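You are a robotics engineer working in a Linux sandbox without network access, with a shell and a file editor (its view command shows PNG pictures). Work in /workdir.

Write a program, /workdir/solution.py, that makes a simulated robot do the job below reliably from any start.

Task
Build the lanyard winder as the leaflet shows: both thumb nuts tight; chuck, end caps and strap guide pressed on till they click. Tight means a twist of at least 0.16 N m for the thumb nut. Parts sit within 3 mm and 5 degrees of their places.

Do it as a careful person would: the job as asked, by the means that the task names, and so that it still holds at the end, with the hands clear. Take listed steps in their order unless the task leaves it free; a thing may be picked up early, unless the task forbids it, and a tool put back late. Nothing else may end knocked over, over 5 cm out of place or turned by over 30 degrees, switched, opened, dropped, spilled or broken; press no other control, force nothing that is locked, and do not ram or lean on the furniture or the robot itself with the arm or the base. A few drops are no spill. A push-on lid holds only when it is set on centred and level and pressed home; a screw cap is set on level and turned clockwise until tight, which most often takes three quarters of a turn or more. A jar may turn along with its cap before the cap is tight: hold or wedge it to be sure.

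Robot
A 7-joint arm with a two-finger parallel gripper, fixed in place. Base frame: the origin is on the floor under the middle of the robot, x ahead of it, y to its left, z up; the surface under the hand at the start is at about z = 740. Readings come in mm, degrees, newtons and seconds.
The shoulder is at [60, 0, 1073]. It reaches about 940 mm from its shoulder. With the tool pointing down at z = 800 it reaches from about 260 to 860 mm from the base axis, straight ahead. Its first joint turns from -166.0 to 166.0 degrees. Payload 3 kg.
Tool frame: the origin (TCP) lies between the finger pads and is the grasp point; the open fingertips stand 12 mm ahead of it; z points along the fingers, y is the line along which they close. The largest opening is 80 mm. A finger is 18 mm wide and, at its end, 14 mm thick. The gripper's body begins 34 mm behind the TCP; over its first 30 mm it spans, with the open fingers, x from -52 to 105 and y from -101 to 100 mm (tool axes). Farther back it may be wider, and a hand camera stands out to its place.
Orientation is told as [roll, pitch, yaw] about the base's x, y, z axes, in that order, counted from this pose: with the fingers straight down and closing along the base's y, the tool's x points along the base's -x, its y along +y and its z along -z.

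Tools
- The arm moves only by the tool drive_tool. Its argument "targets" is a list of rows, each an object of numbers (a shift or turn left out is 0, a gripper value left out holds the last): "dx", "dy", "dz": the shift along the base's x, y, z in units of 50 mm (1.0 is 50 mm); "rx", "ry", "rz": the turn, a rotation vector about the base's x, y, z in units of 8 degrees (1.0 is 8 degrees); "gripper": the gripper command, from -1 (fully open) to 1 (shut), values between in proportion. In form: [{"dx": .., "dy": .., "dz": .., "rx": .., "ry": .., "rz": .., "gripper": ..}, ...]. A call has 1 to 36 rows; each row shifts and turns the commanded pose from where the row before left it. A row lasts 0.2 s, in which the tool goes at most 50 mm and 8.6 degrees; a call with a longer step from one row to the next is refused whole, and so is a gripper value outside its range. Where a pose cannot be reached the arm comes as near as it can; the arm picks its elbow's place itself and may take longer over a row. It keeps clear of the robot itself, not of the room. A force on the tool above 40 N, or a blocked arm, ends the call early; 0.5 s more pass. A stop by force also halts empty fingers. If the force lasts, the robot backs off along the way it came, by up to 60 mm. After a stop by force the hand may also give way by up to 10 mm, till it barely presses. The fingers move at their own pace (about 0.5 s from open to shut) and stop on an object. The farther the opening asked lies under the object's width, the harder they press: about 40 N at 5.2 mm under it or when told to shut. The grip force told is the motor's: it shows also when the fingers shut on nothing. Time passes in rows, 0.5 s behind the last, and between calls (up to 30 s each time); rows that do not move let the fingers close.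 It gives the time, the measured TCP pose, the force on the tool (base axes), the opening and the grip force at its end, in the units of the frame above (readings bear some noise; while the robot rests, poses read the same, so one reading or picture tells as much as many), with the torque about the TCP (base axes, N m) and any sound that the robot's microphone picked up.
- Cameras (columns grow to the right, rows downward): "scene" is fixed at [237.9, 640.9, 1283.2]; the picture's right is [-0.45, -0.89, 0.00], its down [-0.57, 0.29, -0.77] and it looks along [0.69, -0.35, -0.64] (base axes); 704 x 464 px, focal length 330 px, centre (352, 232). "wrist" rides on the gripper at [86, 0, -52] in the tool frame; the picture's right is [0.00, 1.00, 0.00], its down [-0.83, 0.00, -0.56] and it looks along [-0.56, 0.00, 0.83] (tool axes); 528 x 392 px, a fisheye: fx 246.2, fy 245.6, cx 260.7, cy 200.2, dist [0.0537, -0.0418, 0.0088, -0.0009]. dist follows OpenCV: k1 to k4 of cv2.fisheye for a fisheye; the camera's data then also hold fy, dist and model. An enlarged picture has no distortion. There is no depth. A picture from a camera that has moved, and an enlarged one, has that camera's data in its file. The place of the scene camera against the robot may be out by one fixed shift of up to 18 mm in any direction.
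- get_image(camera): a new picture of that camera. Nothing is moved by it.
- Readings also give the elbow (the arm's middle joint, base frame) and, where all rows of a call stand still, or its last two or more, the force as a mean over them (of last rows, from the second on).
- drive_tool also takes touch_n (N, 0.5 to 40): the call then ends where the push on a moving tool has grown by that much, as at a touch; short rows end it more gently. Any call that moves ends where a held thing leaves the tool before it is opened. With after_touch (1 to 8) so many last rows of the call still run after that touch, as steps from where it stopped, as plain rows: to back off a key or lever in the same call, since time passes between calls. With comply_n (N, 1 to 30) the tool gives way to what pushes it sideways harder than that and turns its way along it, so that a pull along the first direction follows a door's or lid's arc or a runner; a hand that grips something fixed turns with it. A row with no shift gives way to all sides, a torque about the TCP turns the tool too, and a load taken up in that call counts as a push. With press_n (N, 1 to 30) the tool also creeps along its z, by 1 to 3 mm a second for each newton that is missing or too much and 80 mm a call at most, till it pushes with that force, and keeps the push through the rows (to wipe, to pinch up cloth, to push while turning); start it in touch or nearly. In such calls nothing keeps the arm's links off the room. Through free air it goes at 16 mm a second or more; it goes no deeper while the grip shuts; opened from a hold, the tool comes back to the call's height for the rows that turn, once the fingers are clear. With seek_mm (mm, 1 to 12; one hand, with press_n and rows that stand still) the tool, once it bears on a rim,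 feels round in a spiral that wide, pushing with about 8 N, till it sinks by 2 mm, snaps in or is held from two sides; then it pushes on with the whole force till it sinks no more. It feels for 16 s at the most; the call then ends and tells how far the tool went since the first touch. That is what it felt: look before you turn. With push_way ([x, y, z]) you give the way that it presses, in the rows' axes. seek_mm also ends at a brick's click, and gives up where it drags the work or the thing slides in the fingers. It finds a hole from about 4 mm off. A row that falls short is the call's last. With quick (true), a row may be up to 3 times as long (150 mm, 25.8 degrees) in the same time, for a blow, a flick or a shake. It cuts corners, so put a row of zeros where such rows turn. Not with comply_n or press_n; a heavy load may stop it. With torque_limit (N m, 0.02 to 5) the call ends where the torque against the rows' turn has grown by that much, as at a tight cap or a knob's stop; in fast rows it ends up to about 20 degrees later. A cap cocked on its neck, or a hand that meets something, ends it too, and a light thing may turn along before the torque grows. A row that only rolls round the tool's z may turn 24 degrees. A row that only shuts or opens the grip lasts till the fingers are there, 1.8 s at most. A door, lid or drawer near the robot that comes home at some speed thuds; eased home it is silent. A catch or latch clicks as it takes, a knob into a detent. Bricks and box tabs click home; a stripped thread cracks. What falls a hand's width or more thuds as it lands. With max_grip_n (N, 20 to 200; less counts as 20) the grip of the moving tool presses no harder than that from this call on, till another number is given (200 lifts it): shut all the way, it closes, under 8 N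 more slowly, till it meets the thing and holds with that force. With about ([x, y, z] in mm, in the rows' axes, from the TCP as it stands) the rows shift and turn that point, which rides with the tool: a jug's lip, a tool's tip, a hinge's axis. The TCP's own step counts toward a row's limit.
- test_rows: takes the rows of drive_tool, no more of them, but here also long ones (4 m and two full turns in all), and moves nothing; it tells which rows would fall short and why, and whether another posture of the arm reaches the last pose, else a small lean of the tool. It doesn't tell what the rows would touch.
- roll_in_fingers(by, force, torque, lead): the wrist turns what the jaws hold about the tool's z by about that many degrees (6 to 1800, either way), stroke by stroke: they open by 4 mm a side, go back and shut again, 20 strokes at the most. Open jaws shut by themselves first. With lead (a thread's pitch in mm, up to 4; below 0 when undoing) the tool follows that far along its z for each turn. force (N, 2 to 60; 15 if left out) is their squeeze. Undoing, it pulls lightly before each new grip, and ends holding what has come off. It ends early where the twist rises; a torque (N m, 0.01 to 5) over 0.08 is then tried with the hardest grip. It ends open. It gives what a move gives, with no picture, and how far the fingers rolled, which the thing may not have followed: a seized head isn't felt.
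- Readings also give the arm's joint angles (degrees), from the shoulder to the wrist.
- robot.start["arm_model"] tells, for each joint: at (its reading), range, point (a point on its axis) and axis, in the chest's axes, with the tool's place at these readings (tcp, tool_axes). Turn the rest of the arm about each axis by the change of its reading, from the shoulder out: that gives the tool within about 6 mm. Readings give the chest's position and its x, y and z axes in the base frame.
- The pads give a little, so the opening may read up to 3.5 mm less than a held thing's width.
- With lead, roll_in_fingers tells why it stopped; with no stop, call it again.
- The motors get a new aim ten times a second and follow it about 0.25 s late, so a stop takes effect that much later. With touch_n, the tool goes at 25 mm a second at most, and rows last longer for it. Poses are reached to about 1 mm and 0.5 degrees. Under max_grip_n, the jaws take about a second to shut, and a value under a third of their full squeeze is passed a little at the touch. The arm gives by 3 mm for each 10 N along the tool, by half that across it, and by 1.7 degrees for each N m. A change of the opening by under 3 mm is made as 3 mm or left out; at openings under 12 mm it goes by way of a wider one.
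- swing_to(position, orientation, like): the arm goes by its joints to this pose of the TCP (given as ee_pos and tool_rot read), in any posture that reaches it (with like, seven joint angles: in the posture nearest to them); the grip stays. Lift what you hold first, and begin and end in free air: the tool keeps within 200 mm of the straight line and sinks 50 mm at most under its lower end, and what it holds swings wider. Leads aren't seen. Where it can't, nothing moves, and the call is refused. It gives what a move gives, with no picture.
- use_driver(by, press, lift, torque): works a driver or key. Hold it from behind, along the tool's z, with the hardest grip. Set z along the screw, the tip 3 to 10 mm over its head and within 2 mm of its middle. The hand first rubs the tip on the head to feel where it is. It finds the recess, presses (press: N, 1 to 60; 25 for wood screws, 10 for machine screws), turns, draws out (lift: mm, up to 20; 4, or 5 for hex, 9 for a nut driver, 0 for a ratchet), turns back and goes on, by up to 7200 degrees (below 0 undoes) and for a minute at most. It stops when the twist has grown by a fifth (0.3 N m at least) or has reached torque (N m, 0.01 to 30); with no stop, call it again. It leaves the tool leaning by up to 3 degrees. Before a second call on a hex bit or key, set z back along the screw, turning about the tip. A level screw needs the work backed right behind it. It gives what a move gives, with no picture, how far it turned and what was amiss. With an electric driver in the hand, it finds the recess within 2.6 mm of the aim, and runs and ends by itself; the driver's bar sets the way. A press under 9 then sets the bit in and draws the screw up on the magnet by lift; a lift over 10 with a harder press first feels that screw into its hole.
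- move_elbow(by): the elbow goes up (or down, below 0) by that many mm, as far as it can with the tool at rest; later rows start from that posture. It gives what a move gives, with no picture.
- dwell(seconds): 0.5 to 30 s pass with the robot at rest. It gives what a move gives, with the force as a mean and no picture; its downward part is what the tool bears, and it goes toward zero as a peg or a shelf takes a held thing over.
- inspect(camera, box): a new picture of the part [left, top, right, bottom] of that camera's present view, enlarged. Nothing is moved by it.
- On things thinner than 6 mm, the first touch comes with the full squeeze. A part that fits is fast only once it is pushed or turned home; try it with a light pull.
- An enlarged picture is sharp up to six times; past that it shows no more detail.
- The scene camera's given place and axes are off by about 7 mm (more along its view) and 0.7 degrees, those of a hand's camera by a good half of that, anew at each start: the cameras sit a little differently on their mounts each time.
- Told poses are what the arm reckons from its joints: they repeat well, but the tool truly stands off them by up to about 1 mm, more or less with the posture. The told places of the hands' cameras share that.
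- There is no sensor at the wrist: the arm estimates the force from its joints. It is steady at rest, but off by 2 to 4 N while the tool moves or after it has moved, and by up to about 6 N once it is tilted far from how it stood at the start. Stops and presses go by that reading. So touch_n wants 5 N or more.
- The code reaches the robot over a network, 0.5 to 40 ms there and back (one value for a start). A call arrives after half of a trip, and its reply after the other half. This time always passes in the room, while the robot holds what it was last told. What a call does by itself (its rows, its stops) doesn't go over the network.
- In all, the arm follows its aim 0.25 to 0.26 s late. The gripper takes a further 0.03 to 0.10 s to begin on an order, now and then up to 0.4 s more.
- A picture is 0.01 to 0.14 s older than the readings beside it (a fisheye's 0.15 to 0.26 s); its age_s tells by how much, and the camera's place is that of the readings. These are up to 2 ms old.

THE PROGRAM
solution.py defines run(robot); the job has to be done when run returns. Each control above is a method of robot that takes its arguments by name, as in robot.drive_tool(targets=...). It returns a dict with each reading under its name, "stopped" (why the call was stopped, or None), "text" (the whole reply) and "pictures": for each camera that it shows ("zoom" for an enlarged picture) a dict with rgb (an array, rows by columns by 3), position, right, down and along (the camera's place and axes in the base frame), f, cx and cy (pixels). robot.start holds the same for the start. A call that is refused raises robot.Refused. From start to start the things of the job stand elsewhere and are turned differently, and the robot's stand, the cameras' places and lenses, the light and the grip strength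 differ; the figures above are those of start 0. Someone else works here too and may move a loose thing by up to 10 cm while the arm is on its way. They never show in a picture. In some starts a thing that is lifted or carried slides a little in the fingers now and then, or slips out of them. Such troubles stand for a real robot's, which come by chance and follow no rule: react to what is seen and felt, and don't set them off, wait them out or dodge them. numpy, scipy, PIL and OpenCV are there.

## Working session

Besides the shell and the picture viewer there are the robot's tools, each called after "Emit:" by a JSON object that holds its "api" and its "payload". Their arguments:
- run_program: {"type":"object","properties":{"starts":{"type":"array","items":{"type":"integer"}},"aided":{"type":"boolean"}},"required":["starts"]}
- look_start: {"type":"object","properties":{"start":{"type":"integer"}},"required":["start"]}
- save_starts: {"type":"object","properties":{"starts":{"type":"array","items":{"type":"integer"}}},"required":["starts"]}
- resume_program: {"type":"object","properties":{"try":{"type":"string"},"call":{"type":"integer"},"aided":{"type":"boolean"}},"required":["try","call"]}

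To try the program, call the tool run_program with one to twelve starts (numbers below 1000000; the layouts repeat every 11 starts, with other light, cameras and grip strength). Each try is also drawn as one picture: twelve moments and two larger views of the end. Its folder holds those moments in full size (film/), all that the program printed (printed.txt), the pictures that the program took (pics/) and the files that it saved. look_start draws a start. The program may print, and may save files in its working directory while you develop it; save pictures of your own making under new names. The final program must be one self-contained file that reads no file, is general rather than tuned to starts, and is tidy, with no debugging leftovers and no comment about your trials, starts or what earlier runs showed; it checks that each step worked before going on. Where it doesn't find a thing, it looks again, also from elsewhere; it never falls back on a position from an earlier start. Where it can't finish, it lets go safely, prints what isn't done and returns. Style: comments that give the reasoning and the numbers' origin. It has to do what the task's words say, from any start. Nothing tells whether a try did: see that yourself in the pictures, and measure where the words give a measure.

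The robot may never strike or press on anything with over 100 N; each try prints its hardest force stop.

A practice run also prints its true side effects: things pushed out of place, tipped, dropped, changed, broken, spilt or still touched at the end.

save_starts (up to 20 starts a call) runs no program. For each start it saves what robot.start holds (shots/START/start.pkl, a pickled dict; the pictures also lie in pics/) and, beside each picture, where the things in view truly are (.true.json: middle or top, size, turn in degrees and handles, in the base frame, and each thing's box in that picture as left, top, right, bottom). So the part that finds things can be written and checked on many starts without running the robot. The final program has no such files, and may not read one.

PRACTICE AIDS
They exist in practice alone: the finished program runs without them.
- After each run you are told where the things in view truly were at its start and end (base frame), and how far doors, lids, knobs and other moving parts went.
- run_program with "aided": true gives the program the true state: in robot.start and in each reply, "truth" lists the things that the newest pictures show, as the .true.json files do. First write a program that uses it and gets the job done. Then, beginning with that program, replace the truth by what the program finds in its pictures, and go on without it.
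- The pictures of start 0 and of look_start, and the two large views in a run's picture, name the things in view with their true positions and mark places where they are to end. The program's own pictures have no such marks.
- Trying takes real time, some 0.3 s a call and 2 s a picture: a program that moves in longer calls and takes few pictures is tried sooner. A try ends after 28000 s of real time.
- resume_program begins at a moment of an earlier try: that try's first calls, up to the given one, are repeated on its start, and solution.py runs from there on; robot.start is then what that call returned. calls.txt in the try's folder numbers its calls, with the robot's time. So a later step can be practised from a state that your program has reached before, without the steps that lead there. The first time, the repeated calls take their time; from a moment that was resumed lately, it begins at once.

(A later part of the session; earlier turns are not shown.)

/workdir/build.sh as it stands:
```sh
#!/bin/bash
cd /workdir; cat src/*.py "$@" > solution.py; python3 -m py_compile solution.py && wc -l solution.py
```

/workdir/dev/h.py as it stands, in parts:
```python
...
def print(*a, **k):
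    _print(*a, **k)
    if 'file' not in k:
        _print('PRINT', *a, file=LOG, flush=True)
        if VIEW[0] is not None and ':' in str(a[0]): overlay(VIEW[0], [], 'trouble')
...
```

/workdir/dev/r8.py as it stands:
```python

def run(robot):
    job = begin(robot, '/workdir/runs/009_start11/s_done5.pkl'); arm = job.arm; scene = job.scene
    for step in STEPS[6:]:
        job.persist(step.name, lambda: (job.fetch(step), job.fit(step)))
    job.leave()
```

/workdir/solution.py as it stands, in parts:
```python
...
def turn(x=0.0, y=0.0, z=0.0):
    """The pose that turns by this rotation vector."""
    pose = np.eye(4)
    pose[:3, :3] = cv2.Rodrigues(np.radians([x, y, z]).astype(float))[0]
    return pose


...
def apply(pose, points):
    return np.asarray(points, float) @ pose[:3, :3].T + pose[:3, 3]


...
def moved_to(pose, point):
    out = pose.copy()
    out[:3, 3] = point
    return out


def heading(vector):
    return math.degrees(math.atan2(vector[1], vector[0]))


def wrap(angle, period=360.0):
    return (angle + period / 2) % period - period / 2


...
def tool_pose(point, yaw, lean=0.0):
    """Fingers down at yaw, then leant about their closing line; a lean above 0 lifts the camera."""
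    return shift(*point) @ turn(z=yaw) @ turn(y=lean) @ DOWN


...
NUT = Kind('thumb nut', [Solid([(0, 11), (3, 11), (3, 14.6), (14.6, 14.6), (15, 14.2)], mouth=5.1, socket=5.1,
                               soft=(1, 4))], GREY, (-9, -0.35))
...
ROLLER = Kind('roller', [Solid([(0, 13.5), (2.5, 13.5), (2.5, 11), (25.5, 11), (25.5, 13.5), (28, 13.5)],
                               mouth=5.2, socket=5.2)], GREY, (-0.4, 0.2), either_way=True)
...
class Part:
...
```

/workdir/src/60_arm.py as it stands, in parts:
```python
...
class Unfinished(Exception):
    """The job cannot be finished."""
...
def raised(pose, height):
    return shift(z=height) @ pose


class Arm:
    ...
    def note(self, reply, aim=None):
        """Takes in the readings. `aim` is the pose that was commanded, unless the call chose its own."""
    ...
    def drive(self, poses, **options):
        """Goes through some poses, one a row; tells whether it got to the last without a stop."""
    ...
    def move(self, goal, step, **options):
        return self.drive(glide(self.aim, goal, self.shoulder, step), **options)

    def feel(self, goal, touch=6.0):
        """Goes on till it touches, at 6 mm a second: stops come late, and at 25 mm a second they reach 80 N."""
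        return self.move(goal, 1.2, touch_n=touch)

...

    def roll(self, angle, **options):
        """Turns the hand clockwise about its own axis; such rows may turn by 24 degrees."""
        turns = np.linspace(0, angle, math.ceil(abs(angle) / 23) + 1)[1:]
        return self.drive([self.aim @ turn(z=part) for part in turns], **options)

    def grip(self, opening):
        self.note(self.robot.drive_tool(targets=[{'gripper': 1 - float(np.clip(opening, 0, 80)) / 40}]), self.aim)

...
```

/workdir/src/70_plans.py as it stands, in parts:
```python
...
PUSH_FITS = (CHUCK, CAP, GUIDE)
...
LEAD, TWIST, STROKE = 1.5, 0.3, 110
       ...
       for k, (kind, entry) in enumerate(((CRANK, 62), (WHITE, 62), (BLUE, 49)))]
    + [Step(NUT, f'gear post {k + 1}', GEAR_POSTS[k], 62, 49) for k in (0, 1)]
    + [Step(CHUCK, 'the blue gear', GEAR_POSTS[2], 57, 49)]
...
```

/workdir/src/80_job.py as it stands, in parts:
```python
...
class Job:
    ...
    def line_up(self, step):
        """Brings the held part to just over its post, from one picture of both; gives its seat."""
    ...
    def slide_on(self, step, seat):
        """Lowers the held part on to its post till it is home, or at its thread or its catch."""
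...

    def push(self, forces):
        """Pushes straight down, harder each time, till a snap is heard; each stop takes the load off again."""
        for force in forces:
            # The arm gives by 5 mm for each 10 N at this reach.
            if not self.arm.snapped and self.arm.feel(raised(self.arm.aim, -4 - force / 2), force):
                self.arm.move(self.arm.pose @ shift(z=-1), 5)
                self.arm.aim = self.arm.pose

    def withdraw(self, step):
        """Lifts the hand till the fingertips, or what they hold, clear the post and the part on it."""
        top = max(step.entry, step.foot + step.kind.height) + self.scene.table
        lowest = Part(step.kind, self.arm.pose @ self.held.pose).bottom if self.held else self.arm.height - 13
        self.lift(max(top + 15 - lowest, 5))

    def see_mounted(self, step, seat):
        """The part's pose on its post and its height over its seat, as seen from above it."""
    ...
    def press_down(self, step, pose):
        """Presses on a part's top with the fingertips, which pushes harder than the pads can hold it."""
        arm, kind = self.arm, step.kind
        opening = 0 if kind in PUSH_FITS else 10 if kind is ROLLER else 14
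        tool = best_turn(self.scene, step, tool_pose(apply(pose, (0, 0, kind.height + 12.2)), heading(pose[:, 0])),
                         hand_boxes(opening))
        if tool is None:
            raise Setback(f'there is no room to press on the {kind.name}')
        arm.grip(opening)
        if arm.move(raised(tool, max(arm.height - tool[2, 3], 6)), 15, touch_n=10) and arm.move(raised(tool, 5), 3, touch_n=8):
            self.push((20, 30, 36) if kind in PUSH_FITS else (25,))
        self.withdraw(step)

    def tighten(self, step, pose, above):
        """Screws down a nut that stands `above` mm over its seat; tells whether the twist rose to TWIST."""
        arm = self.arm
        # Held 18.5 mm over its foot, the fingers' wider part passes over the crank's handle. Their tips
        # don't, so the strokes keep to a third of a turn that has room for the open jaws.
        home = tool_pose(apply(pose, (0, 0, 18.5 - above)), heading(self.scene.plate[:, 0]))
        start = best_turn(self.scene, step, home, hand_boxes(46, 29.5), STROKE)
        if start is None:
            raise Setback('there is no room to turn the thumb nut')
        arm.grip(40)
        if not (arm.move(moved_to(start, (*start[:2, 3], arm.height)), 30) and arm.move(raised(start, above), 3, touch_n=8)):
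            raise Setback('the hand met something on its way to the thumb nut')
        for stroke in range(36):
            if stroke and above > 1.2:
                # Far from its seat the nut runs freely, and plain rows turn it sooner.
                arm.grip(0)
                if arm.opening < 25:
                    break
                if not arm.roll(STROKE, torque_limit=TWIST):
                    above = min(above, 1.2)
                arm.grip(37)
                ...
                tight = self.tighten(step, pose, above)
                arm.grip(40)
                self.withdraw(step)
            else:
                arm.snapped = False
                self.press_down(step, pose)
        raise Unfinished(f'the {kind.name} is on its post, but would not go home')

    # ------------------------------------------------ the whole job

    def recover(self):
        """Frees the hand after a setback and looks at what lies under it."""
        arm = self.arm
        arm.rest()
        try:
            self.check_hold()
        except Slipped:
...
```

```bash
cd /workdir && W=200 ./lg 016 'lined up' | head -150
```

```text
lined up thumb nut on gear post 1 uvz [-109.84    0.03   49.22] tilt 0.0 yaw 150.0 home z 805.0
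  #234 d {15 touch_n: 7} t292 P620.0 119.7 813.7 R0.1 10.3 50.1 F-2.2 1.0 0.3 T-0.01 0.06 0.09 w28.5/34 STOP stopped in row 7: the force on the tool changed by as much as was asked; the commanded pose
  #235 d {1} t293 P620.2 119.4 813.7 R0.1 10.3 50.0 F-0.6 0.0 -0.4 T-0.01 0.04 0.09 w37.5/0  
  #236 d {4} t294 P620.3 119.4 831.7 R0.1 10.3 50.1 F0.1 0.2 -1.5 T0.06 0.12 -0.08 w37.5/0  
  #237 d {1} t295 P620.3 119.4 831.7 R0.1 10.3 50.1 F0.2 0.2 -1.6 T0.06 0.12 -0.08 w50.5/0  
plate_in 0.79 [-0.47 -0.12 -0.08]
see_mounted uvz [-109.96   -0.32   58.17] tilt 0.0 yaw 150.0 above 9.25 agree 0.88
  #240 d {1} t298 P620.3 119.4 831.7 R0.1 10.3 50.1 F0.2 0.1 -1.7 T0.06 0.11 -0.07 w40.3/0  
  #241 d {13} t301 P620.4 119.0 831.6 R0.0 0.1 140.0 F-1.0 -0.6 -0.4 T0.08 0.07 -0.01 w40.3/0  
  #242 d {6 touch_n: 8} t302 P620.2 119.3 815.3 R0.0 0.0 139.8 F-1.7 -0.2 0.4 T-0.07 -0.1 0.03 w40.3/0  
  #243 roll_in_fingers {by: 110 force: 20 torque: 0.3 lead: 1.5} t310 P619.4 119.4 815.5 R0.0 0.0 29.8 F-0.8 0.3 -0.9 T0.01 0.04 -0.13 w44.6/0  fingers rolled: 110.0 | strokes: 2
  #244 d {5} t311 P619.7 120.5 815.2 R0.2 0.1 140.5 F-0.5 0.8 0.3 T-0.1 0.02 -0.04 w44.6/0  
  #245 d {1} t312 P619.8 119.5 815.5 R0.2 0.1 140.0 F-0.1 1.1 0.4 T-0.14 0.08 -0.03 w44.6/0  
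  #246 d {1} t313 P619.9 119.7 815.5 R0.2 0.1 140.0 F0.3 1.7 0.5 T-0.17 0.11 -0.02 w28.8/34  
  #247 d {5 torque_limit: 0.3} t315 P620.2 119.6 815.1 R0.1 -0.1 29.8 F1.3 2.7 0.5 T0.09 -0.14 0.14 w28.8/34  
  #248 d {1} t316 P619.3 119.0 815.2 R0.2 -0.1 30.0 F-1.3 0.8 0.0 T0.01 -0.19 0.11 w36.9/0  
  #249 d {5} t318 P619.5 119.7 815.5 R-0.2 0.0 140.3 F-0.9 -0.1 -1.2 T0.19 0.01 0.08 w36.9/0  
  #250 d {1} t318 P619.6 119.4 815.5 R-0.3 -0.1 139.7 F-0.7 0.1 -1.3 T0.19 0.02 0.04 w36.9/0  
  #251 d {1} t319 P619.7 119.9 814.9 R-0.2 -0.1 139.7 F0.9 1.6 -1.2 T0.19 0.0 0.05 w29.1/34  
  #252 d {5 torque_limit: 0.3} t321 P619.8 119.8 814.6 R-0.1 -0.2 29.6 F1.7 3.3 0.0 T0.0 0.13 0.14 w29.1/34  
  #253 d {1} t322 P619.7 119.2 815.4 R0.4 -0.1 29.6 F-0.2 1.1 0.0 T-0.18 0.21 0.08 w36.9/0  
  #254 d {5} t324 P619.5 119.1 815.3 R-0.3 0.0 140.4 F-1.3 0.5 -0.3 T0.0 0.19 -0.03 w36.9/0  
  #255 d {1} t324 P619.8 119.1 814.7 R0.1 0.0 140.0 F-0.7 1.0 -0.1 T-0.08 0.19 -0.01 w36.9/0  
  #256 d {1} t325 P620.1 119.4 814.9 R0.2 0.0 140.0 F0.3 1.8 -0.4 T-0.08 0.16 -0.04 w28.5/35  
  #257 d {5 torque_limit: 0.3} t327 P619.8 119.5 814.5 R0.1 0.1 29.6 F-0.2 2.1 -0.5 T-0.04 0.27 0.03 w28.5/34  
  #258 d {1} t328 P619.8 119.4 814.5 R0.2 0.1 29.7 F-0.7 1.5 -0.7 T-0.19 0.1 0.06 w37.5/0  
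  #259 d {5} t329 P619.1 118.7 814.8 R0.1 -0.2 140.4 F-0.4 0.4 0.1 T0.08 0.12 -0.1 w37.5/0  
  #260 d {1} t330 P619.8 119.5 813.5 R0.1 -0.2 139.9 F-0.5 0.6 -0.2 T0.02 0.13 -0.02 w37.5/0  
  #261 d {1} t331 P619.8 119.6 813.6 R0.1 0.3 139.9 F0.2 1.3 -0.1 T-0.05 0.18 -0.01 w28.8/34  
  #262 d {5 torque_limit: 0.3} t332 P619.7 119.5 813.2 R0.1 0.0 29.5 F3.6 2.5 0.6 T0.04 0.36 0.0 w28.8/34  
  #263 d {1} t333 P619.3 119.2 813.9 R-0.4 0.1 29.7 F-0.1 0.9 -0.7 T-0.12 0.13 -0.06 w36.6/0  
  #264 d {5} t335 P619.1 119.6 813.9 R0.2 0.1 140.5 F-0.1 0.4 -0.5 T0.05 0.06 -0.14 w36.6/0  
  #265 d {1} t336 P619.1 119.5 814.0 R0.2 0.0 140.0 F0.4 0.1 -0.4 T0.07 0.12 -0.11 w36.6/0  
  #266 d {1} t336 P619.1 120.2 813.9 R-0.3 0.0 140.0 F1.7 2.6 -0.6 T-0.01 0.14 -0.12 w29.1/34  
  #267 d {5 torque_limit: 0.3} t338 P619.8 120.5 813.7 R-0.2 0.0 83.2 F0.2 0.5 0.2 T0.0 0.16 0.16 w29.1/34 STOP stopped in row 4: the torque grew by the amount asked; the commanded pose is now the mea
  #268 d {1} t339 P619.7 120.5 813.6 R-0.2 0.0 83.1 F-0.3 0.0 -0.1 T0.01 0.14 0.12 w36.9/0  
  #269 d {3} t340 P619.8 120.9 813.9 R-0.1 0.3 140.2 F-0.6 0.0 -0.5 T-0.05 0.15 0.09 w36.9/0  
  #270 d {2} t341 P619.1 119.3 807.3 R-0.1 0.3 139.7 F-0.7 0.7 0.2 T-0.1 -0.01 0.09 w36.9/0  
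  #271 roll_in_fingers {by: 110 force: 20 torque: 0.3 lead: 1.5} t348 P619.7 119.4 807.0 R-0.1 -0.1 29.7 F0.2 0.3 -0.5 T0.07 0.3 -0.04 w45.3/0  fingers rolled: 110.0 | strokes: 2
  #272 d {5} t350 P619.8 119.1 807.2 R0.0 0.2 140.3 F-0.8 1.2 -1.4 T-0.1 0.22 0.1 w45.3/0  
  #273 d {1} t351 P619.9 119.1 807.0 R0.0 0.2 140.0 F-0.9 1.5 -1.6 T-0.12 0.18 0.1 w45.3/0  
  #274 roll_in_fingers {by: 110 force: 20 torque: 0.3 lead: 1.5} t358 P619.2 119.2 806.6 R0.1 0.3 29.6 F-0.2 0.4 -0.4 T-0.06 0.16 -0.02 w44.6/0  fingers rolled: 110.0 | strokes: 2
  #275 d {5} t360 P619.2 119.7 806.1 R0.0 -0.6 140.7 F-1.0 0.9 0.8 T0.04 -0.07 -0.07 w44.6/0  
  #276 d {1} t360 P619.1 120.1 806.1 R-0.1 -0.1 139.9 F-1.0 1.3 0.5 T0.0 -0.08 -0.05 w44.6/0  
  #277 roll_in_fingers {by: 110 force: 20 torque: 0.3 lead: 1.5} t368 P620.1 120.1 805.8 R0.0 -0.1 30.0 F-0.1 -1.3 1.1 T0.17 -0.02 0.11 w45.3/0  fingers rolled: 110.0 | strokes: 2
  #278 d {5} t370 P620.3 120.2 805.9 R0.3 0.2 140.3 F-1.0 -0.2 -1.1 T0.04 0.11 -0.06 w45.3/0  
  #279 d {1} t371 P620.3 120.0 806.0 R0.3 0.2 139.8 F-0.6 0.0 -1.3 T0.06 0.16 -0.05 w45.3/0  
  #280 roll_in_fingers {by: 110 force: 20 torque: 0.3 lead: 1.5} t378 P619.3 119.3 805.6 R0.2 0.2 29.8 F-0.1 0.7 -0.1 T-0.09 0.05 0.02 w45.3/0  fingers rolled: 110.0 | strokes: 2
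  #281 d {5} t380 P619.5 120.1 806.0 R0.0 0.0 140.6 F-0.9 0.7 0.4 T-0.07 0.04 -0.03 w45.3/0  
  #282 d {1} t380 P619.7 119.6 806.1 R0.0 -0.1 140.0 F-0.5 0.2 0.1 T-0.06 0.11 -0.05 w45.3/0  
  #283 roll_in_fingers {by: 110 force: 20 torque: 0.3 lead: 1.5} t388 P619.8 119.6 805.7 R0.0 0.0 29.9 F-0.4 0.2 0.5 T-0.07 0.0 0.01 w44.6/0  fingers rolled: 110.0 | strokes: 2
  #284 d {5} t389 P619.5 119.6 805.6 R0.1 -0.2 140.3 F0.1 -0.9 -1.2 T0.09 0.14 -0.12 w44.6/0  
  #285 d {1} t390 P619.7 119.3 805.5 R0.2 -0.2 139.9 F-0.2 -0.7 -0.9 T0.1 0.14 -0.12 w44.6/0  
  #286 roll_in_fingers {by: 110 force: 20 torque: 0.3 lead: 1.5} t397 P619.5 119.4 805.2 R0.2 0.1 29.9 F-0.6 -0.5 0.2 T0.15 0.05 0.02 w45.3/0  fingers rolled: 110.0 | strokes: 2
  #287 d {5} t399 P619.9 119.5 805.7 R-0.4 -0.2 140.1 F-0.2 -0.3 -0.2 T0.16 0.15 0.02 w45.3/0  
  #288 d {1} t400 P619.7 119.3 806.9 R-0.3 -0.2 139.7 F0.0 0.0 -0.8 T0.16 0.12 0.03 w45.3/0  
  #289 roll_in_fingers {by: 110 force: 20 torque: 0.3 lead: 1.5} t407 P619.4 119.5 806.5 R0.0 -0.1 29.7 F0.2 0.4 0.2 T0.1 0.06 0.04 w45.3/0  fingers rolled: 110.0 | strokes: 2
  #290 d {5} t409 P619.1 120.3 806.4 R0.1 0.2 140.3 F-1.8 -0.5 0.9 T0.06 -0.07 0.12 w45.3/0  
  #291 d {1} t410 P619.1 120.0 806.4 R0.1 0.2 140.1 F-1.7 -0.8 0.8 T0.12 -0.08 0.11 w45.3/0  
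  #292 roll_in_fingers {by: 110 force: 20 torque: 0.3 lead: 1.5} t417 P620.1 119.8 806.1 R0.1 0.1 30.0 F-0.3 0.7 -0.1 T-0.07 0.31 -0.05 w44.6/0  fingers rolled: 110.0 | strokes: 2
  #293 d {5} t419 P620.1 119.8 805.9 R0.3 0.0 140.2 F-1.2 0.6 -1.7 T0.0 0.02 0.03 w44.6/0  
  #294 d {1} t419 P620.4 119.5 806.1 R-0.3 0.0 139.8 F-0.7 0.2 -1.6 T-0.03 0.05 0.03 w44.6/0  
  #295 roll_in_fingers {by: 110 force: 20 torque: 0.3 lead: 1.5} t427 P619.1 119.4 805.5 R0.1 -0.1 29.7 F-0.5 1.1 -1.1 T0.01 0.08 0.11 w45.3/0  fingers rolled: 110.0 | strokes: 2
  #296 d {5} t428 P619.2 119.4 805.6 R-0.1 0.1 140.5 F-0.7 0.7 -0.5 T0.04 0.0 0.03 w45.3/0  
  #297 d {1} t429 P619.1 119.1 806.6 R-0.1 0.1 140.2 F-1.0 0.8 -0.7 T-0.01 -0.04 0.0 w45.3/0  
  #298 roll_in_fingers {by: 110 force: 20 torque: 0.3 lead: 1.5} t436 P619.5 119.6 806.3 R-0.1 0.1 30.1 F0.0 -0.1 -0.5 T0.0 0.19 0.1 w45.3/0  fingers rolled: 110.0 | strokes: 2
  #299 d {5} t438 P619.1 119.1 805.9 R-0.1 0.1 140.1 F-0.3 0.2 -0.1 T-0.05 0.22 -0.03 w45.3/0  
  #300 d {1} t439 P619.2 119.7 806.2 R0.1 0.1 139.8 F0.2 0.4 -0.4 T-0.07 0.27 0.0 w45.3/0  
  #301 roll_in_fingers {by: 110 force: 20 torque: 0.3 lead: 1.5} t446 P619.6 119.7 805.7 R0.1 0.1 29.7 F-0.2 0.7 -0.4 T0.01 0.05 0.01 w44.6/0  fingers rolled: 110.0 | strokes: 2
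  #302 d {5} t448 P619.7 118.9 805.6 R0.0 -0.3 140.5 F-0.5 0.9 -0.8 T0.01 0.08 0.06 w44.6/0  
  #303 d {1} t448 P619.7 120.1 806.5 R0.0 0.2 140.2 F-0.7 0.6 -0.8 T0.01 0.08 0.05 w44.6/0  
  #304 roll_in_fingers {by: 110 force: 20 torque: 0.3 lead: 1.5} t456 P619.8 119.6 806.1 R0.0 0.2 30.0 F-0.2 -0.5 -0.5 T0.05 0.09 0.04 w45.3/0  fingers rolled: 110.0 | strokes: 2
  #305 d {5} t458 P619.6 120.1 805.6 R0.0 -0.4 140.2 F-0.5 1.7 -1.4 T-0.11 0.06 0.04 w45.3/0  
  #306 d {1} t458 P619.9 119.1 805.8 R-0.1 -0.3 139.9 F0.1 1.4 -1.5 T-0.1 0.1 0.05 w45.3/0  
  #307 roll_in_fingers {by: 110 force: 20 torque: 0.3 lead: 1.5} t466 P619.2 119.5 805.2 R0.0 -0.1 30.0 F0.4 -0.3 -0.9 T0.03 0.29 0.1 w45.3/0  fingers rolled: 110.0 | strokes: 2
  #308 d {5} t468 P619.7 119.7 804.9 R0.1 0.1 140.2 F-1.1 0.4 -0.9 T-0.14 -0.08 -0.09 w45.3/0  
  #309 d {1} t468 P618.9 119.2 806.7 R0.1 0.3 139.8 F-1.9 0.7 -0.9 T-0.14 -0.09 -0.14 w45.3/0  
  #310 roll_in_fingers {by: 110 force: 20 torque: 0.3 lead: 1.5} t476 P619.6 119.6 806.5 R-0.1 0.2 29.8 F-1.6 1.7 -1.4 T-0.04 0.0 0.05 w44.6/0  fingers rolled: 110.0 | strokes: 2
  #311 d {5} t478 P619.2 120.7 806.2 R0.1 -0.2 140.4 F-0.1 0.0 -1.4 T0.0 0.14 0.1 w44.6/0  
  #312 d {1} t478 P619.5 120.0 806.0 R0.1 -0.3 139.9 F-0.2 0.0 -1.7 T-0.03 0.2 0.11 w44.6/0  
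  #313 roll_in_fingers {by: 110 force: 20 torque: 0.3 lead: 1.5} t492 P620.1 119.2 806.4 R0.2 0.1 132.5 F0.4 0.9 -0.4 T-0.15 0.14 0.13 w45.0/0 STOP fingers rolled: 27.0 | strokes: 2 | stopped: the twi
  #314 d {1} t493 P620.1 119.2 806.4 R0.2 0.1 132.5 F0.4 0.9 -0.5 T-0.14 0.13 0.13 w40.0/0  
  #315 d {5} t495 P619.7 118.6 830.8 R0.2 0.1 132.5 F-1.4 -0.3 -1.3 T-0.04 0.24 0.09 w40.0/0  
  #316 d {1} t496 P619.8 118.7 830.9 R0.2 0.1 132.5 F-1.2 -0.2 -1.1 T-0.03 0.24 0.08 w49.9/0  
plate_in 0.80 [-0.19 -0.39  0.02]
see_mounted uvz [-109.67   -0.6    50.75] tilt 0.0 yaw 150.0 above 1.73 agree 0.79
  #319 d {1} t498 P619.8 118.6 830.9 R0.2 0.1 132.5 F-1.1 -0.3 -1.3 T-0.03 0.26 0.1 w40.0/0  
  #320 d {1} t499 P619.6 120.4 831.2 R0.2 0.1 140.0 F-1.0 -0.4 -1.3 T0.04 0.03 -0.01 w40.0/0  
  #321 d {8 touch_n: 8} t501 P619.4 119.9 808.7 R0.2 0.1 139.9 F0.1 -0.3 -0.4 T0.01 0.07 0.17 w40.0/0  
  #322 roll_in_fingers {by: 110 force: 20 torque: 0.3 lead: 1.5} t512 P619.3 119.9 808.9 R0.0 0.1 134.9 F-0.5 0.6 -1.0 T-0.04 0.19 0.08 w44.6/0 STOP fingers rolled: 1.0 | strokes: 2 | stopped: the twi
  #323 d {1} t513 P619.3 119.9 808.9 R0.0 0.1 134.9 F-0.4 0.5 -1.0 T-0.04 0.17 0.08 w39.7/0  
  #324 d {5} t515 P619.2 119.6 831.5 R0.0 0.1 134.9 F0.5 0.7 -0.9 T-0.09 0.19 -0.01 w39.7/0  
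  #325 d {1} t516 P619.1 119.5 831.0 R0.0 0.1 134.9 F0.5 0.8 -0.7 T-0.1 0.2 0.0 w49.6/0  
plate_in 0.76 [-0.17 -0.52 -0.09]
see_mounted uvz [-109.55   -0.61   50.64] tilt 0.0 yaw 150.0 above 1.73 agree 0.77
  #328 d {1} t518 P619.1 119.5 831.0 R0.0 0.1 134.9 F0.4 1.0 -0.7 T-0.12 0.19 -0.01 w39.7/0  
  #329 d {1} t518 P619.8 119.3 831.0 R0.0 0.1 140.3 F-0.4 0.4 -0.4 T-0.08 0.19 0.04 w39.7/0  
  #330 d {8 touch_n: 8} t520 P620.2 119.7 808.7 R0.0 0.1 140.2 F0.5 -0.7 -0.4 T0.01 0.27 0.03 w39.7/0  
  #331 roll_in_fingers {by: 110 force: 20 torque: 0.3 lead: 1.5} t532 P620.4 119.1 808.5 R0.0 0.0 135.5 F-0.6 0.2 -2.1 T0.02 0.16 -0.06 w44.6/0 STOP fingers rolled: 2.0 | strokes: 2 | stopped: the twi
  #332 d {1} t533 P620.4 119.1 808.5 R0.0 0.0 135.5 F-0.6 0.1 -2.1 T0.02 0.16 -0.06 w39.7/0  
  #333 d {5} t535 P620.1 119.1 831.0 R0.0 0.1 135.5 F-0.8 0.3 -1.5 T0.09 0.04 -0.02 w39.7/0  
  #334 d {1} t536 P620.2 119.1 831.0 R0.0 0.1 135.5 F-0.6 0.2 -1.4 T0.1 0.04 -0.02 w49.6/0  
plate_in 0.76 [-0.1  -0.64 -0.14]
see_mounted uvz [-109.45   -0.55   50.57] tilt 0.0 yaw 150.0 above 1.71 agree 0.73
  #337 d {1} t538 P620.2 119.1 831.0 R0.0 0.1 135.5 F-0.6 0.2 -1.5 T0.1 0.04 -0.02 w39.7/0  
  #338 d {1} t539 P619.2 120.0 831.0 R0.0 0.0 140.1 F-1.4 -0.2 -1.1 T0.13 0.02 0.12 w39.7/0  
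  #339 d {8 touch_n: 8} t541 P619.5 119.4 809.1 R0.0 0.1 140.0 F-0.1 0.7 -1.2 T0.05 0.09 0.12 w39.7/0  
  #340 roll_in_fingers {by: 110 force: 20 torque: 0.3 lead: 1.5} t553 P619.5 119.7 809.1 R0.0 0.1 135.7 F0.5 -0.9 -0.7 T0.12 0.24 0.02 w44.6/0 STOP fingers rolled: 2.0 | strokes: 2 | stopped: the twis
  #341 d {1} t554 P619.5 119.7 809.1 R0.0 0.1 135.7 F0.4 -0.7 -0.7 T0.1 0.22 0.0 w39.7/0  
  #342 d {5} t555 P619.1 119.8 831.2 R0.0 0.1 135.7 F0.7 -0.8 -1.4 T0.15 0.24 -0.08 w39.7/0  
```

```bash
cd /workdir && cat dev/mont.py && python dev/mont.py v/m.png 2 1 0 runs/016_start11/o239_seat.png runs/016_start11/o318_seat.png runs/016_start11/o233_line.png runs/016_start11/o336_seat.png && python -c "
from PIL import Image; print(Image.open('v/m.png').size)"; cat dev/lib.py
```

```text
import sys,cv2,numpy as np
# usage: mont.py out cols scale rot files...
out,cols,sc,rot=sys.argv[1],int(sys.argv[2]),float(sys.argv[3]),int(sys.argv[4])
ims=[cv2.imread(f) for f in sys.argv[5:]]
if rot: ims=[cv2.rotate(i,cv2.ROTATE_180) for i in ims]
ims=[cv2.resize(i,None,fx=sc,fy=sc,interpolation=cv2.INTER_CUBIC if sc>1 else cv2.INTER_AREA) for i in ims]
h=max(i.shape[0] for i in ims);w=max(i.shape[1] for i in ims)
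rows=(len(ims)+cols-1)//cols
M=np.zeros((h*rows,w*cols,3),np.uint8)
for k,i in enumerate(ims):
    cv2.putText(i,sys.argv[5+k].split('/')[-1][:-4],(3,12),0,0.45,(255,0,255),1)
    M[k//cols*h:k//cols*h+i.shape[0],k%cols*w:k%cols*w+i.shape[1]]=i
cv2.imwrite(out,M)
(1056, 1056)
import glob,pickle,json,time,sys
import numpy as np,cv2
for f in sorted(glob.glob('/workdir/src/*.py')): exec(compile(open(f).read(),f,'exec'))
np.set_printoptions(precision=2,suppress=True,linewidth=160)
def survey(S): return pickle.load(open(f'/workdir/runs/008_start{S}/survey.pkl','rb'))
def truth(S):
    out=[]
    for n in ('scene','wrist'):
        for t in json.load(open(f'/workdir/shots/{S%11}/pics/000_{n}.true.json'))['things']:
            if not any(o['name']==t['name'] and o['centre']==t['centre'] for o in out): out.append(t)
    return out
def draw(view,items,scale=1,col=(255,0,255),im=None):
    if im is None: im=cv2.resize(view.rgb[...,::-1].copy(),None,fx=scale,fy=scale,interpolation=cv2.INTER_CUBIC)
    for solids,pose in items:
        o=Outline(view,solids,pose,spacing=4)
        for u,v in view.project(apply(pose,o.points))*scale: 
            if 0<=int(v)<im.shape[0] and 0<=int(u)<im.shape[1]: im[int(v),int(u)]=col
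    return im
def sheet(ims,cols,out,rot=True):
    h=max(i.shape[0] for i in ims);w=max(i.shape[1] for i in ims); rows=(len(ims)+cols-1)//cols
    M=np.zeros((h*rows,w*cols,3),np.uint8)
    for k,i in enumerate(ims):
        if rot: i=i[::-1,::-1]
        M[k//cols*h:k//cols*h+i.shape[0],k%cols*w:k%cols*w+i.shape[1]]=i
    cv2.imwrite('/workdir/v/'+out+'.png',M)
NAMES={'brass bush':BUSH,'crank wheel':CRANK,'white gear':WHITE,'blue gear':BLUE,'thumb nut':NUT,'card chuck':CHUCK,'guide roller':ROLLER,'end cap':CAP,'strap guide':GUIDE}
def truth_parts(things):
    out=[]
    for t in things:
        if t['name'] in NAMES:
            k=NAMES[t['name']]; out.append((k,shift(*t['centre'])@turn(z=t['yaw'])@turn(y=t['tilt'])@shift(*-k.middle)))
    return out
def scene_of(S):
    cal=pickle.load(open('/workdir/dev/cal.pkl','rb')); M,P=cal[S]
    sc=Scene(np.array([60,0,1073.])); sc.plate=P; sc.leaflet=pickle.load(open('/workdir/dev/leaf.pkl','rb'))[S]
    sc.ends=[P@shift(615,0,0),P@turn(z=180)@shift(615,0,0)]
    return sc,M
def load(f):
    st=pickle.load(open(f,'rb')); sc=Scene(st['shoulder']); P=lambda p: Part(KINDS[p[0]],p[1],p[2])
    sc.plate,sc.leaflet,sc.tint,sc.ends=st['plate'],st['leaflet'],st['tint'],st['ends']
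    sc.mounted,sc.loose=[P(p) for p in st['mounted']],[P(p) for p in st['loose']]
    v=View(st['picture'],st['mount'],st['opening']) if 'picture' in st else None
    return sc,v,st['held'] and P(st['held']),st
def bright(im): return np.clip(im*(170/max(np.percentile(im,70),40)),0,255).astype(np.uint8)
```

View /workdir/v/m.png

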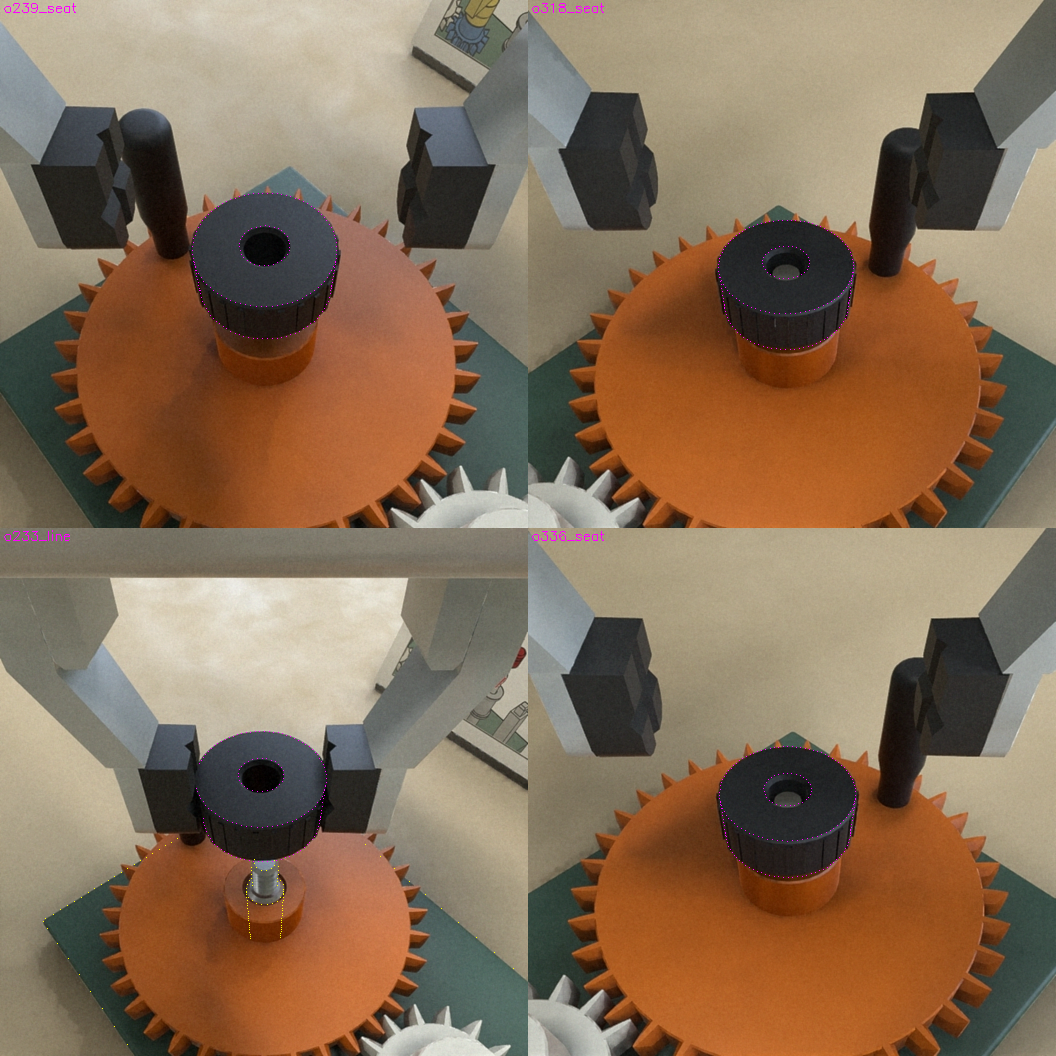

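```bash
cd /workdir && python - <<'E'
import re
p='src/80_job.py'; s=open(p).read()
a=s.index('    def push(self, forces):'); b=s.index('    def withdraw(self, step):')
s=s[:a]+'''    def push(self, forces):
        """Pushes straight down, harder each time, till a snap is heard; ends with the load taken off."""
        arm = self.arm
        for force in forces:
            # The arm gives by 5 mm for each 10 N at this reach. A stop takes the load off by itself.
            goal = raised(arm.aim, -4 - force / 2)
            if not arm.snapped and arm.feel(goal, force):
                arm.aim = goal
                arm.move(arm.pose, 5)

'''+s[b:]
a=s.index('        for stroke in range(36):'); b=s.index('    # ------------------------------------------------ the whole job')
s=s[:a]+'''        for _ in range(round((above + 5) / LEAD * 360 / STROKE)):
            reply = arm.note(arm.robot.roll_in_fingers(by=STROKE, force=20, torque=TWIST, lead=LEAD))
            # One stop may be a false alarm; a tight nut stops the next stroke too, at once.
            if 'torque' in str(reply['stopped']) and reply['fingers rolled'] < 8:
                return True
            above = max(above - LEAD * reply['fingers rolled'] / 360, -0.5)
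            # The stroke has centred the hand on the nut.
            start = moved_to(start, (*arm.pose[:2, 3], start[2, 3]))
            arm.roll_back(wrap(heading(start[:, 0]) - heading(arm.aim[:, 0]) - 90) + 90)
            arm.move(raised(start, above), 5)
        return False

    def fit(self, step):
        """Puts the held part on its post, makes it fast, and checks in a picture that it sits at its place."""
        arm, kind = self.arm, step.kind
        seat = self.line_up(step)
        arm.snapped = False
        try:
            self.slide_on(step, seat)
            if kind in PUSH_FITS:
                self.push((14, 22, 29))
            self.held = None
        finally:
            if self.held is None:
                arm.grip(self.width + 8 + 5 * (kind is ROLLER))
            self.withdraw(step)
        fast = arm.snapped if kind in PUSH_FITS else kind is not NUT
        for remedies_left in (3, 2, 1, 0):
            pose, above = self.see_mounted(step, seat)
            if fast and above < 2.2:
                self.scene.mounted.append(Part(kind, raised(pose, -above)))
                return
            if remedies_left:
                fast = self.tighten(step, pose, above) if kind is NUT else self.press_down(step, pose)
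                self.withdraw(step)
        raise Unfinished(f'the {kind.name} is on its post, but would not go home')

'''+s[b:]
s=s.replace('''        """Presses on a part's top with the fingertips, which pushes harder than the pads can hold it."""''','''        """Presses on a part's top with the fingertips, harder than the pads can hold it; tells whether it got to."""''')
s=s.replace('''        if arm.move(raised(tool, max(arm.height - tool[2, 3], 6)), 15, touch_n=10) and arm.move(raised(tool, 5), 3, touch_n=8):
            self.push((20, 30, 36) if kind in PUSH_FITS else (25,))
        self.withdraw(step)
''','''        if not (arm.move(raised(tool, max(arm.height - tool[2, 3], 6)), 15, touch_n=10)
                and arm.move(raised(tool, 5), 3, touch_n=8)):
            return False
        # No catch takes more than about 25 N, so a part that has borne 36 N without a sound was home already.
        arm.snapped = False
        arm.feel(raised(tool, -3))
        self.push((20, 30, 36) if kind in PUSH_FITS else (25,))
        return True
''')
s=s.replace("home = tool_pose(apply(pose, (0, 0, 18.5 - above))","home = tool_pose(apply(pose, (0, 0, 17 - above))").replace("# Held 18.5 mm over its foot","# Held 17 mm over its foot")
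open(p,'w').write(s)
p='src/60_arm.py'; s=open(p).read()
a=s.index('    def roll(self, angle'); b=s.index('    def grip(self, opening):')
s=s[:a]+'''    def roll_back(self, angle):
        """Turns the hand anticlockwise about its own axis; such rows may turn by 24 degrees."""
        turns = np.linspace(0, angle, math.ceil(abs(angle) / 23) + 1)[1:]
        self.drive([self.aim @ turn(z=-part) for part in turns])

'''+s[b:]
open(p,'w').write(s)
p='src/70_plans.py'; s=open(p).read()
s=s.replace("GEAR_POSTS[k], 62, 49) for k in (0, 1)]","GEAR_POSTS[k], 62, 50.3) for k in (0, 1)]")
open(p,'w').write(s)
E
./build.sh dev/h.py dev/r8.py && python -c "import ast;ast.parse(open('solution.py').read())"; grep -n "heard" -r runs/014_start11/log.txt | head -5 | cut -c1-400
```

```text
1855 solution.py
109:  #294 d {2} t390 P620.8 -4.5 822.6 R-0.1 -0.2 0.3 F-6.3 0.7 21.3 T-0.07 0.21 -0.02 w12.1/34  heard: snap @j [0, 26, 0, 125, 0, 29, -1]
208:  #359 d {2} t466 P590.1 -66.9 855.8 R-0.2 5.5 9.9 F-7.4 0.1 20.7 T-0.1 0.14 0.1 w14.9/34  heard: snap @j [-8, 20, 1, 126, -3, 39, -14]
300:  #423 d {2} t551 P647.8 -142.4 829.3 R0.3 4.9 -89.9 F-7.0 -0.8 12.3 T0.26 0.38 0.08 w20.1/34  heard: snap @j [-19, 31, 5, 114, 4, 36, 72]
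```

Emit:
{"api": "resume_program", "payload": {"try": "009_start11", "call": 212}}

```text
start 11: the program ran to its end; ended at 1210 s after 497 calls; force stops 0; side effects: none; picture: runs/017_start11/film.png
truly, at the start (base frame, mm): brass bush middle [638.0, 246.0, 745.0], turned -23.0 degrees; brass bush middle [513.0, -21.0, 745.0], turned -148.0 degrees; brass bush middle [752.0, 237.0, 745.0], turned 12.0 degrees; crank wheel middle [520.0, 312.0, 765.0], turned -171.0 degrees; white gear middle [660.0, 355.0, 752.0], turned 151.0 degrees; blue gear middle [629.0, 488.0, 756.0], turned 36.0 degrees; guide roller middle [503.0, -458.0, 754.0], turned -123.0 degrees; guide roller middle [624.0, -283.0, 754.0], turned 19.0 degrees; guide roller middle [502.0, -270.0, 754.0], turned 95.0 degrees; thumb nut middle [386.0, -165.0, 747.0], turned -88.0 degrees; thumb nut middle [452.0, -63.0, 747.0], turned 31.0 degrees; card chuck middle [711.0, -530.0, 752.0], turned -66.0 degrees; end cap middle [435.0, 70.0, 747.0], turned 94.0 degrees; end cap middle [513.0, -127.0, 747.0], turned -100.0 degrees; end cap middle [460.0, -393.0, 747.0], turned -166.0 degrees; strap guide middle [720.0, -437.0, 750.0], turned 114.0 degrees
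truly, at the end (base frame, mm): crank wheel middle [620.0, 120.0, 790.0], turned -90.0 degrees; white gear middle [620.0, 41.0, 777.0], turned -167.0 degrees; blue gear middle [620.0, -4.0, 781.0], turned -115.0 degrees; guide roller middle [590.0, -115.0, 826.0], turned 7.0 degrees; guide roller middle [590.0, -67.0, 826.0], turned 70.0 degrees; guide roller middle [648.0, -91.0, 826.0], turned 115.0 degrees; thumb nut middle [620.0, 41.0, 797.0], turned -29.0 degrees; thumb nut middle [620.0, 120.0, 797.0], turned 92.0 degrees; card chuck middle [620.0, -4.0, 810.0], turned -90.0 degrees; end cap middle [648.0, -91.0, 848.0], turned 91.0 degrees; end cap middle [590.0, -67.0, 848.0], turned -14.0 degrees; end cap middle [590.0, -115.0, 848.0], turned -105.0 degrees; strap guide middle [648.0, -143.0, 821.0], turned -90.0 degrees; winder base middle [620.0, 10.0, 795.0], turned -90.0 degrees; winder leaflet middle [882.0, 6.0, 873.0], turned -89.0 degrees
roller on roller post 3: the roller is not as it was seen
```

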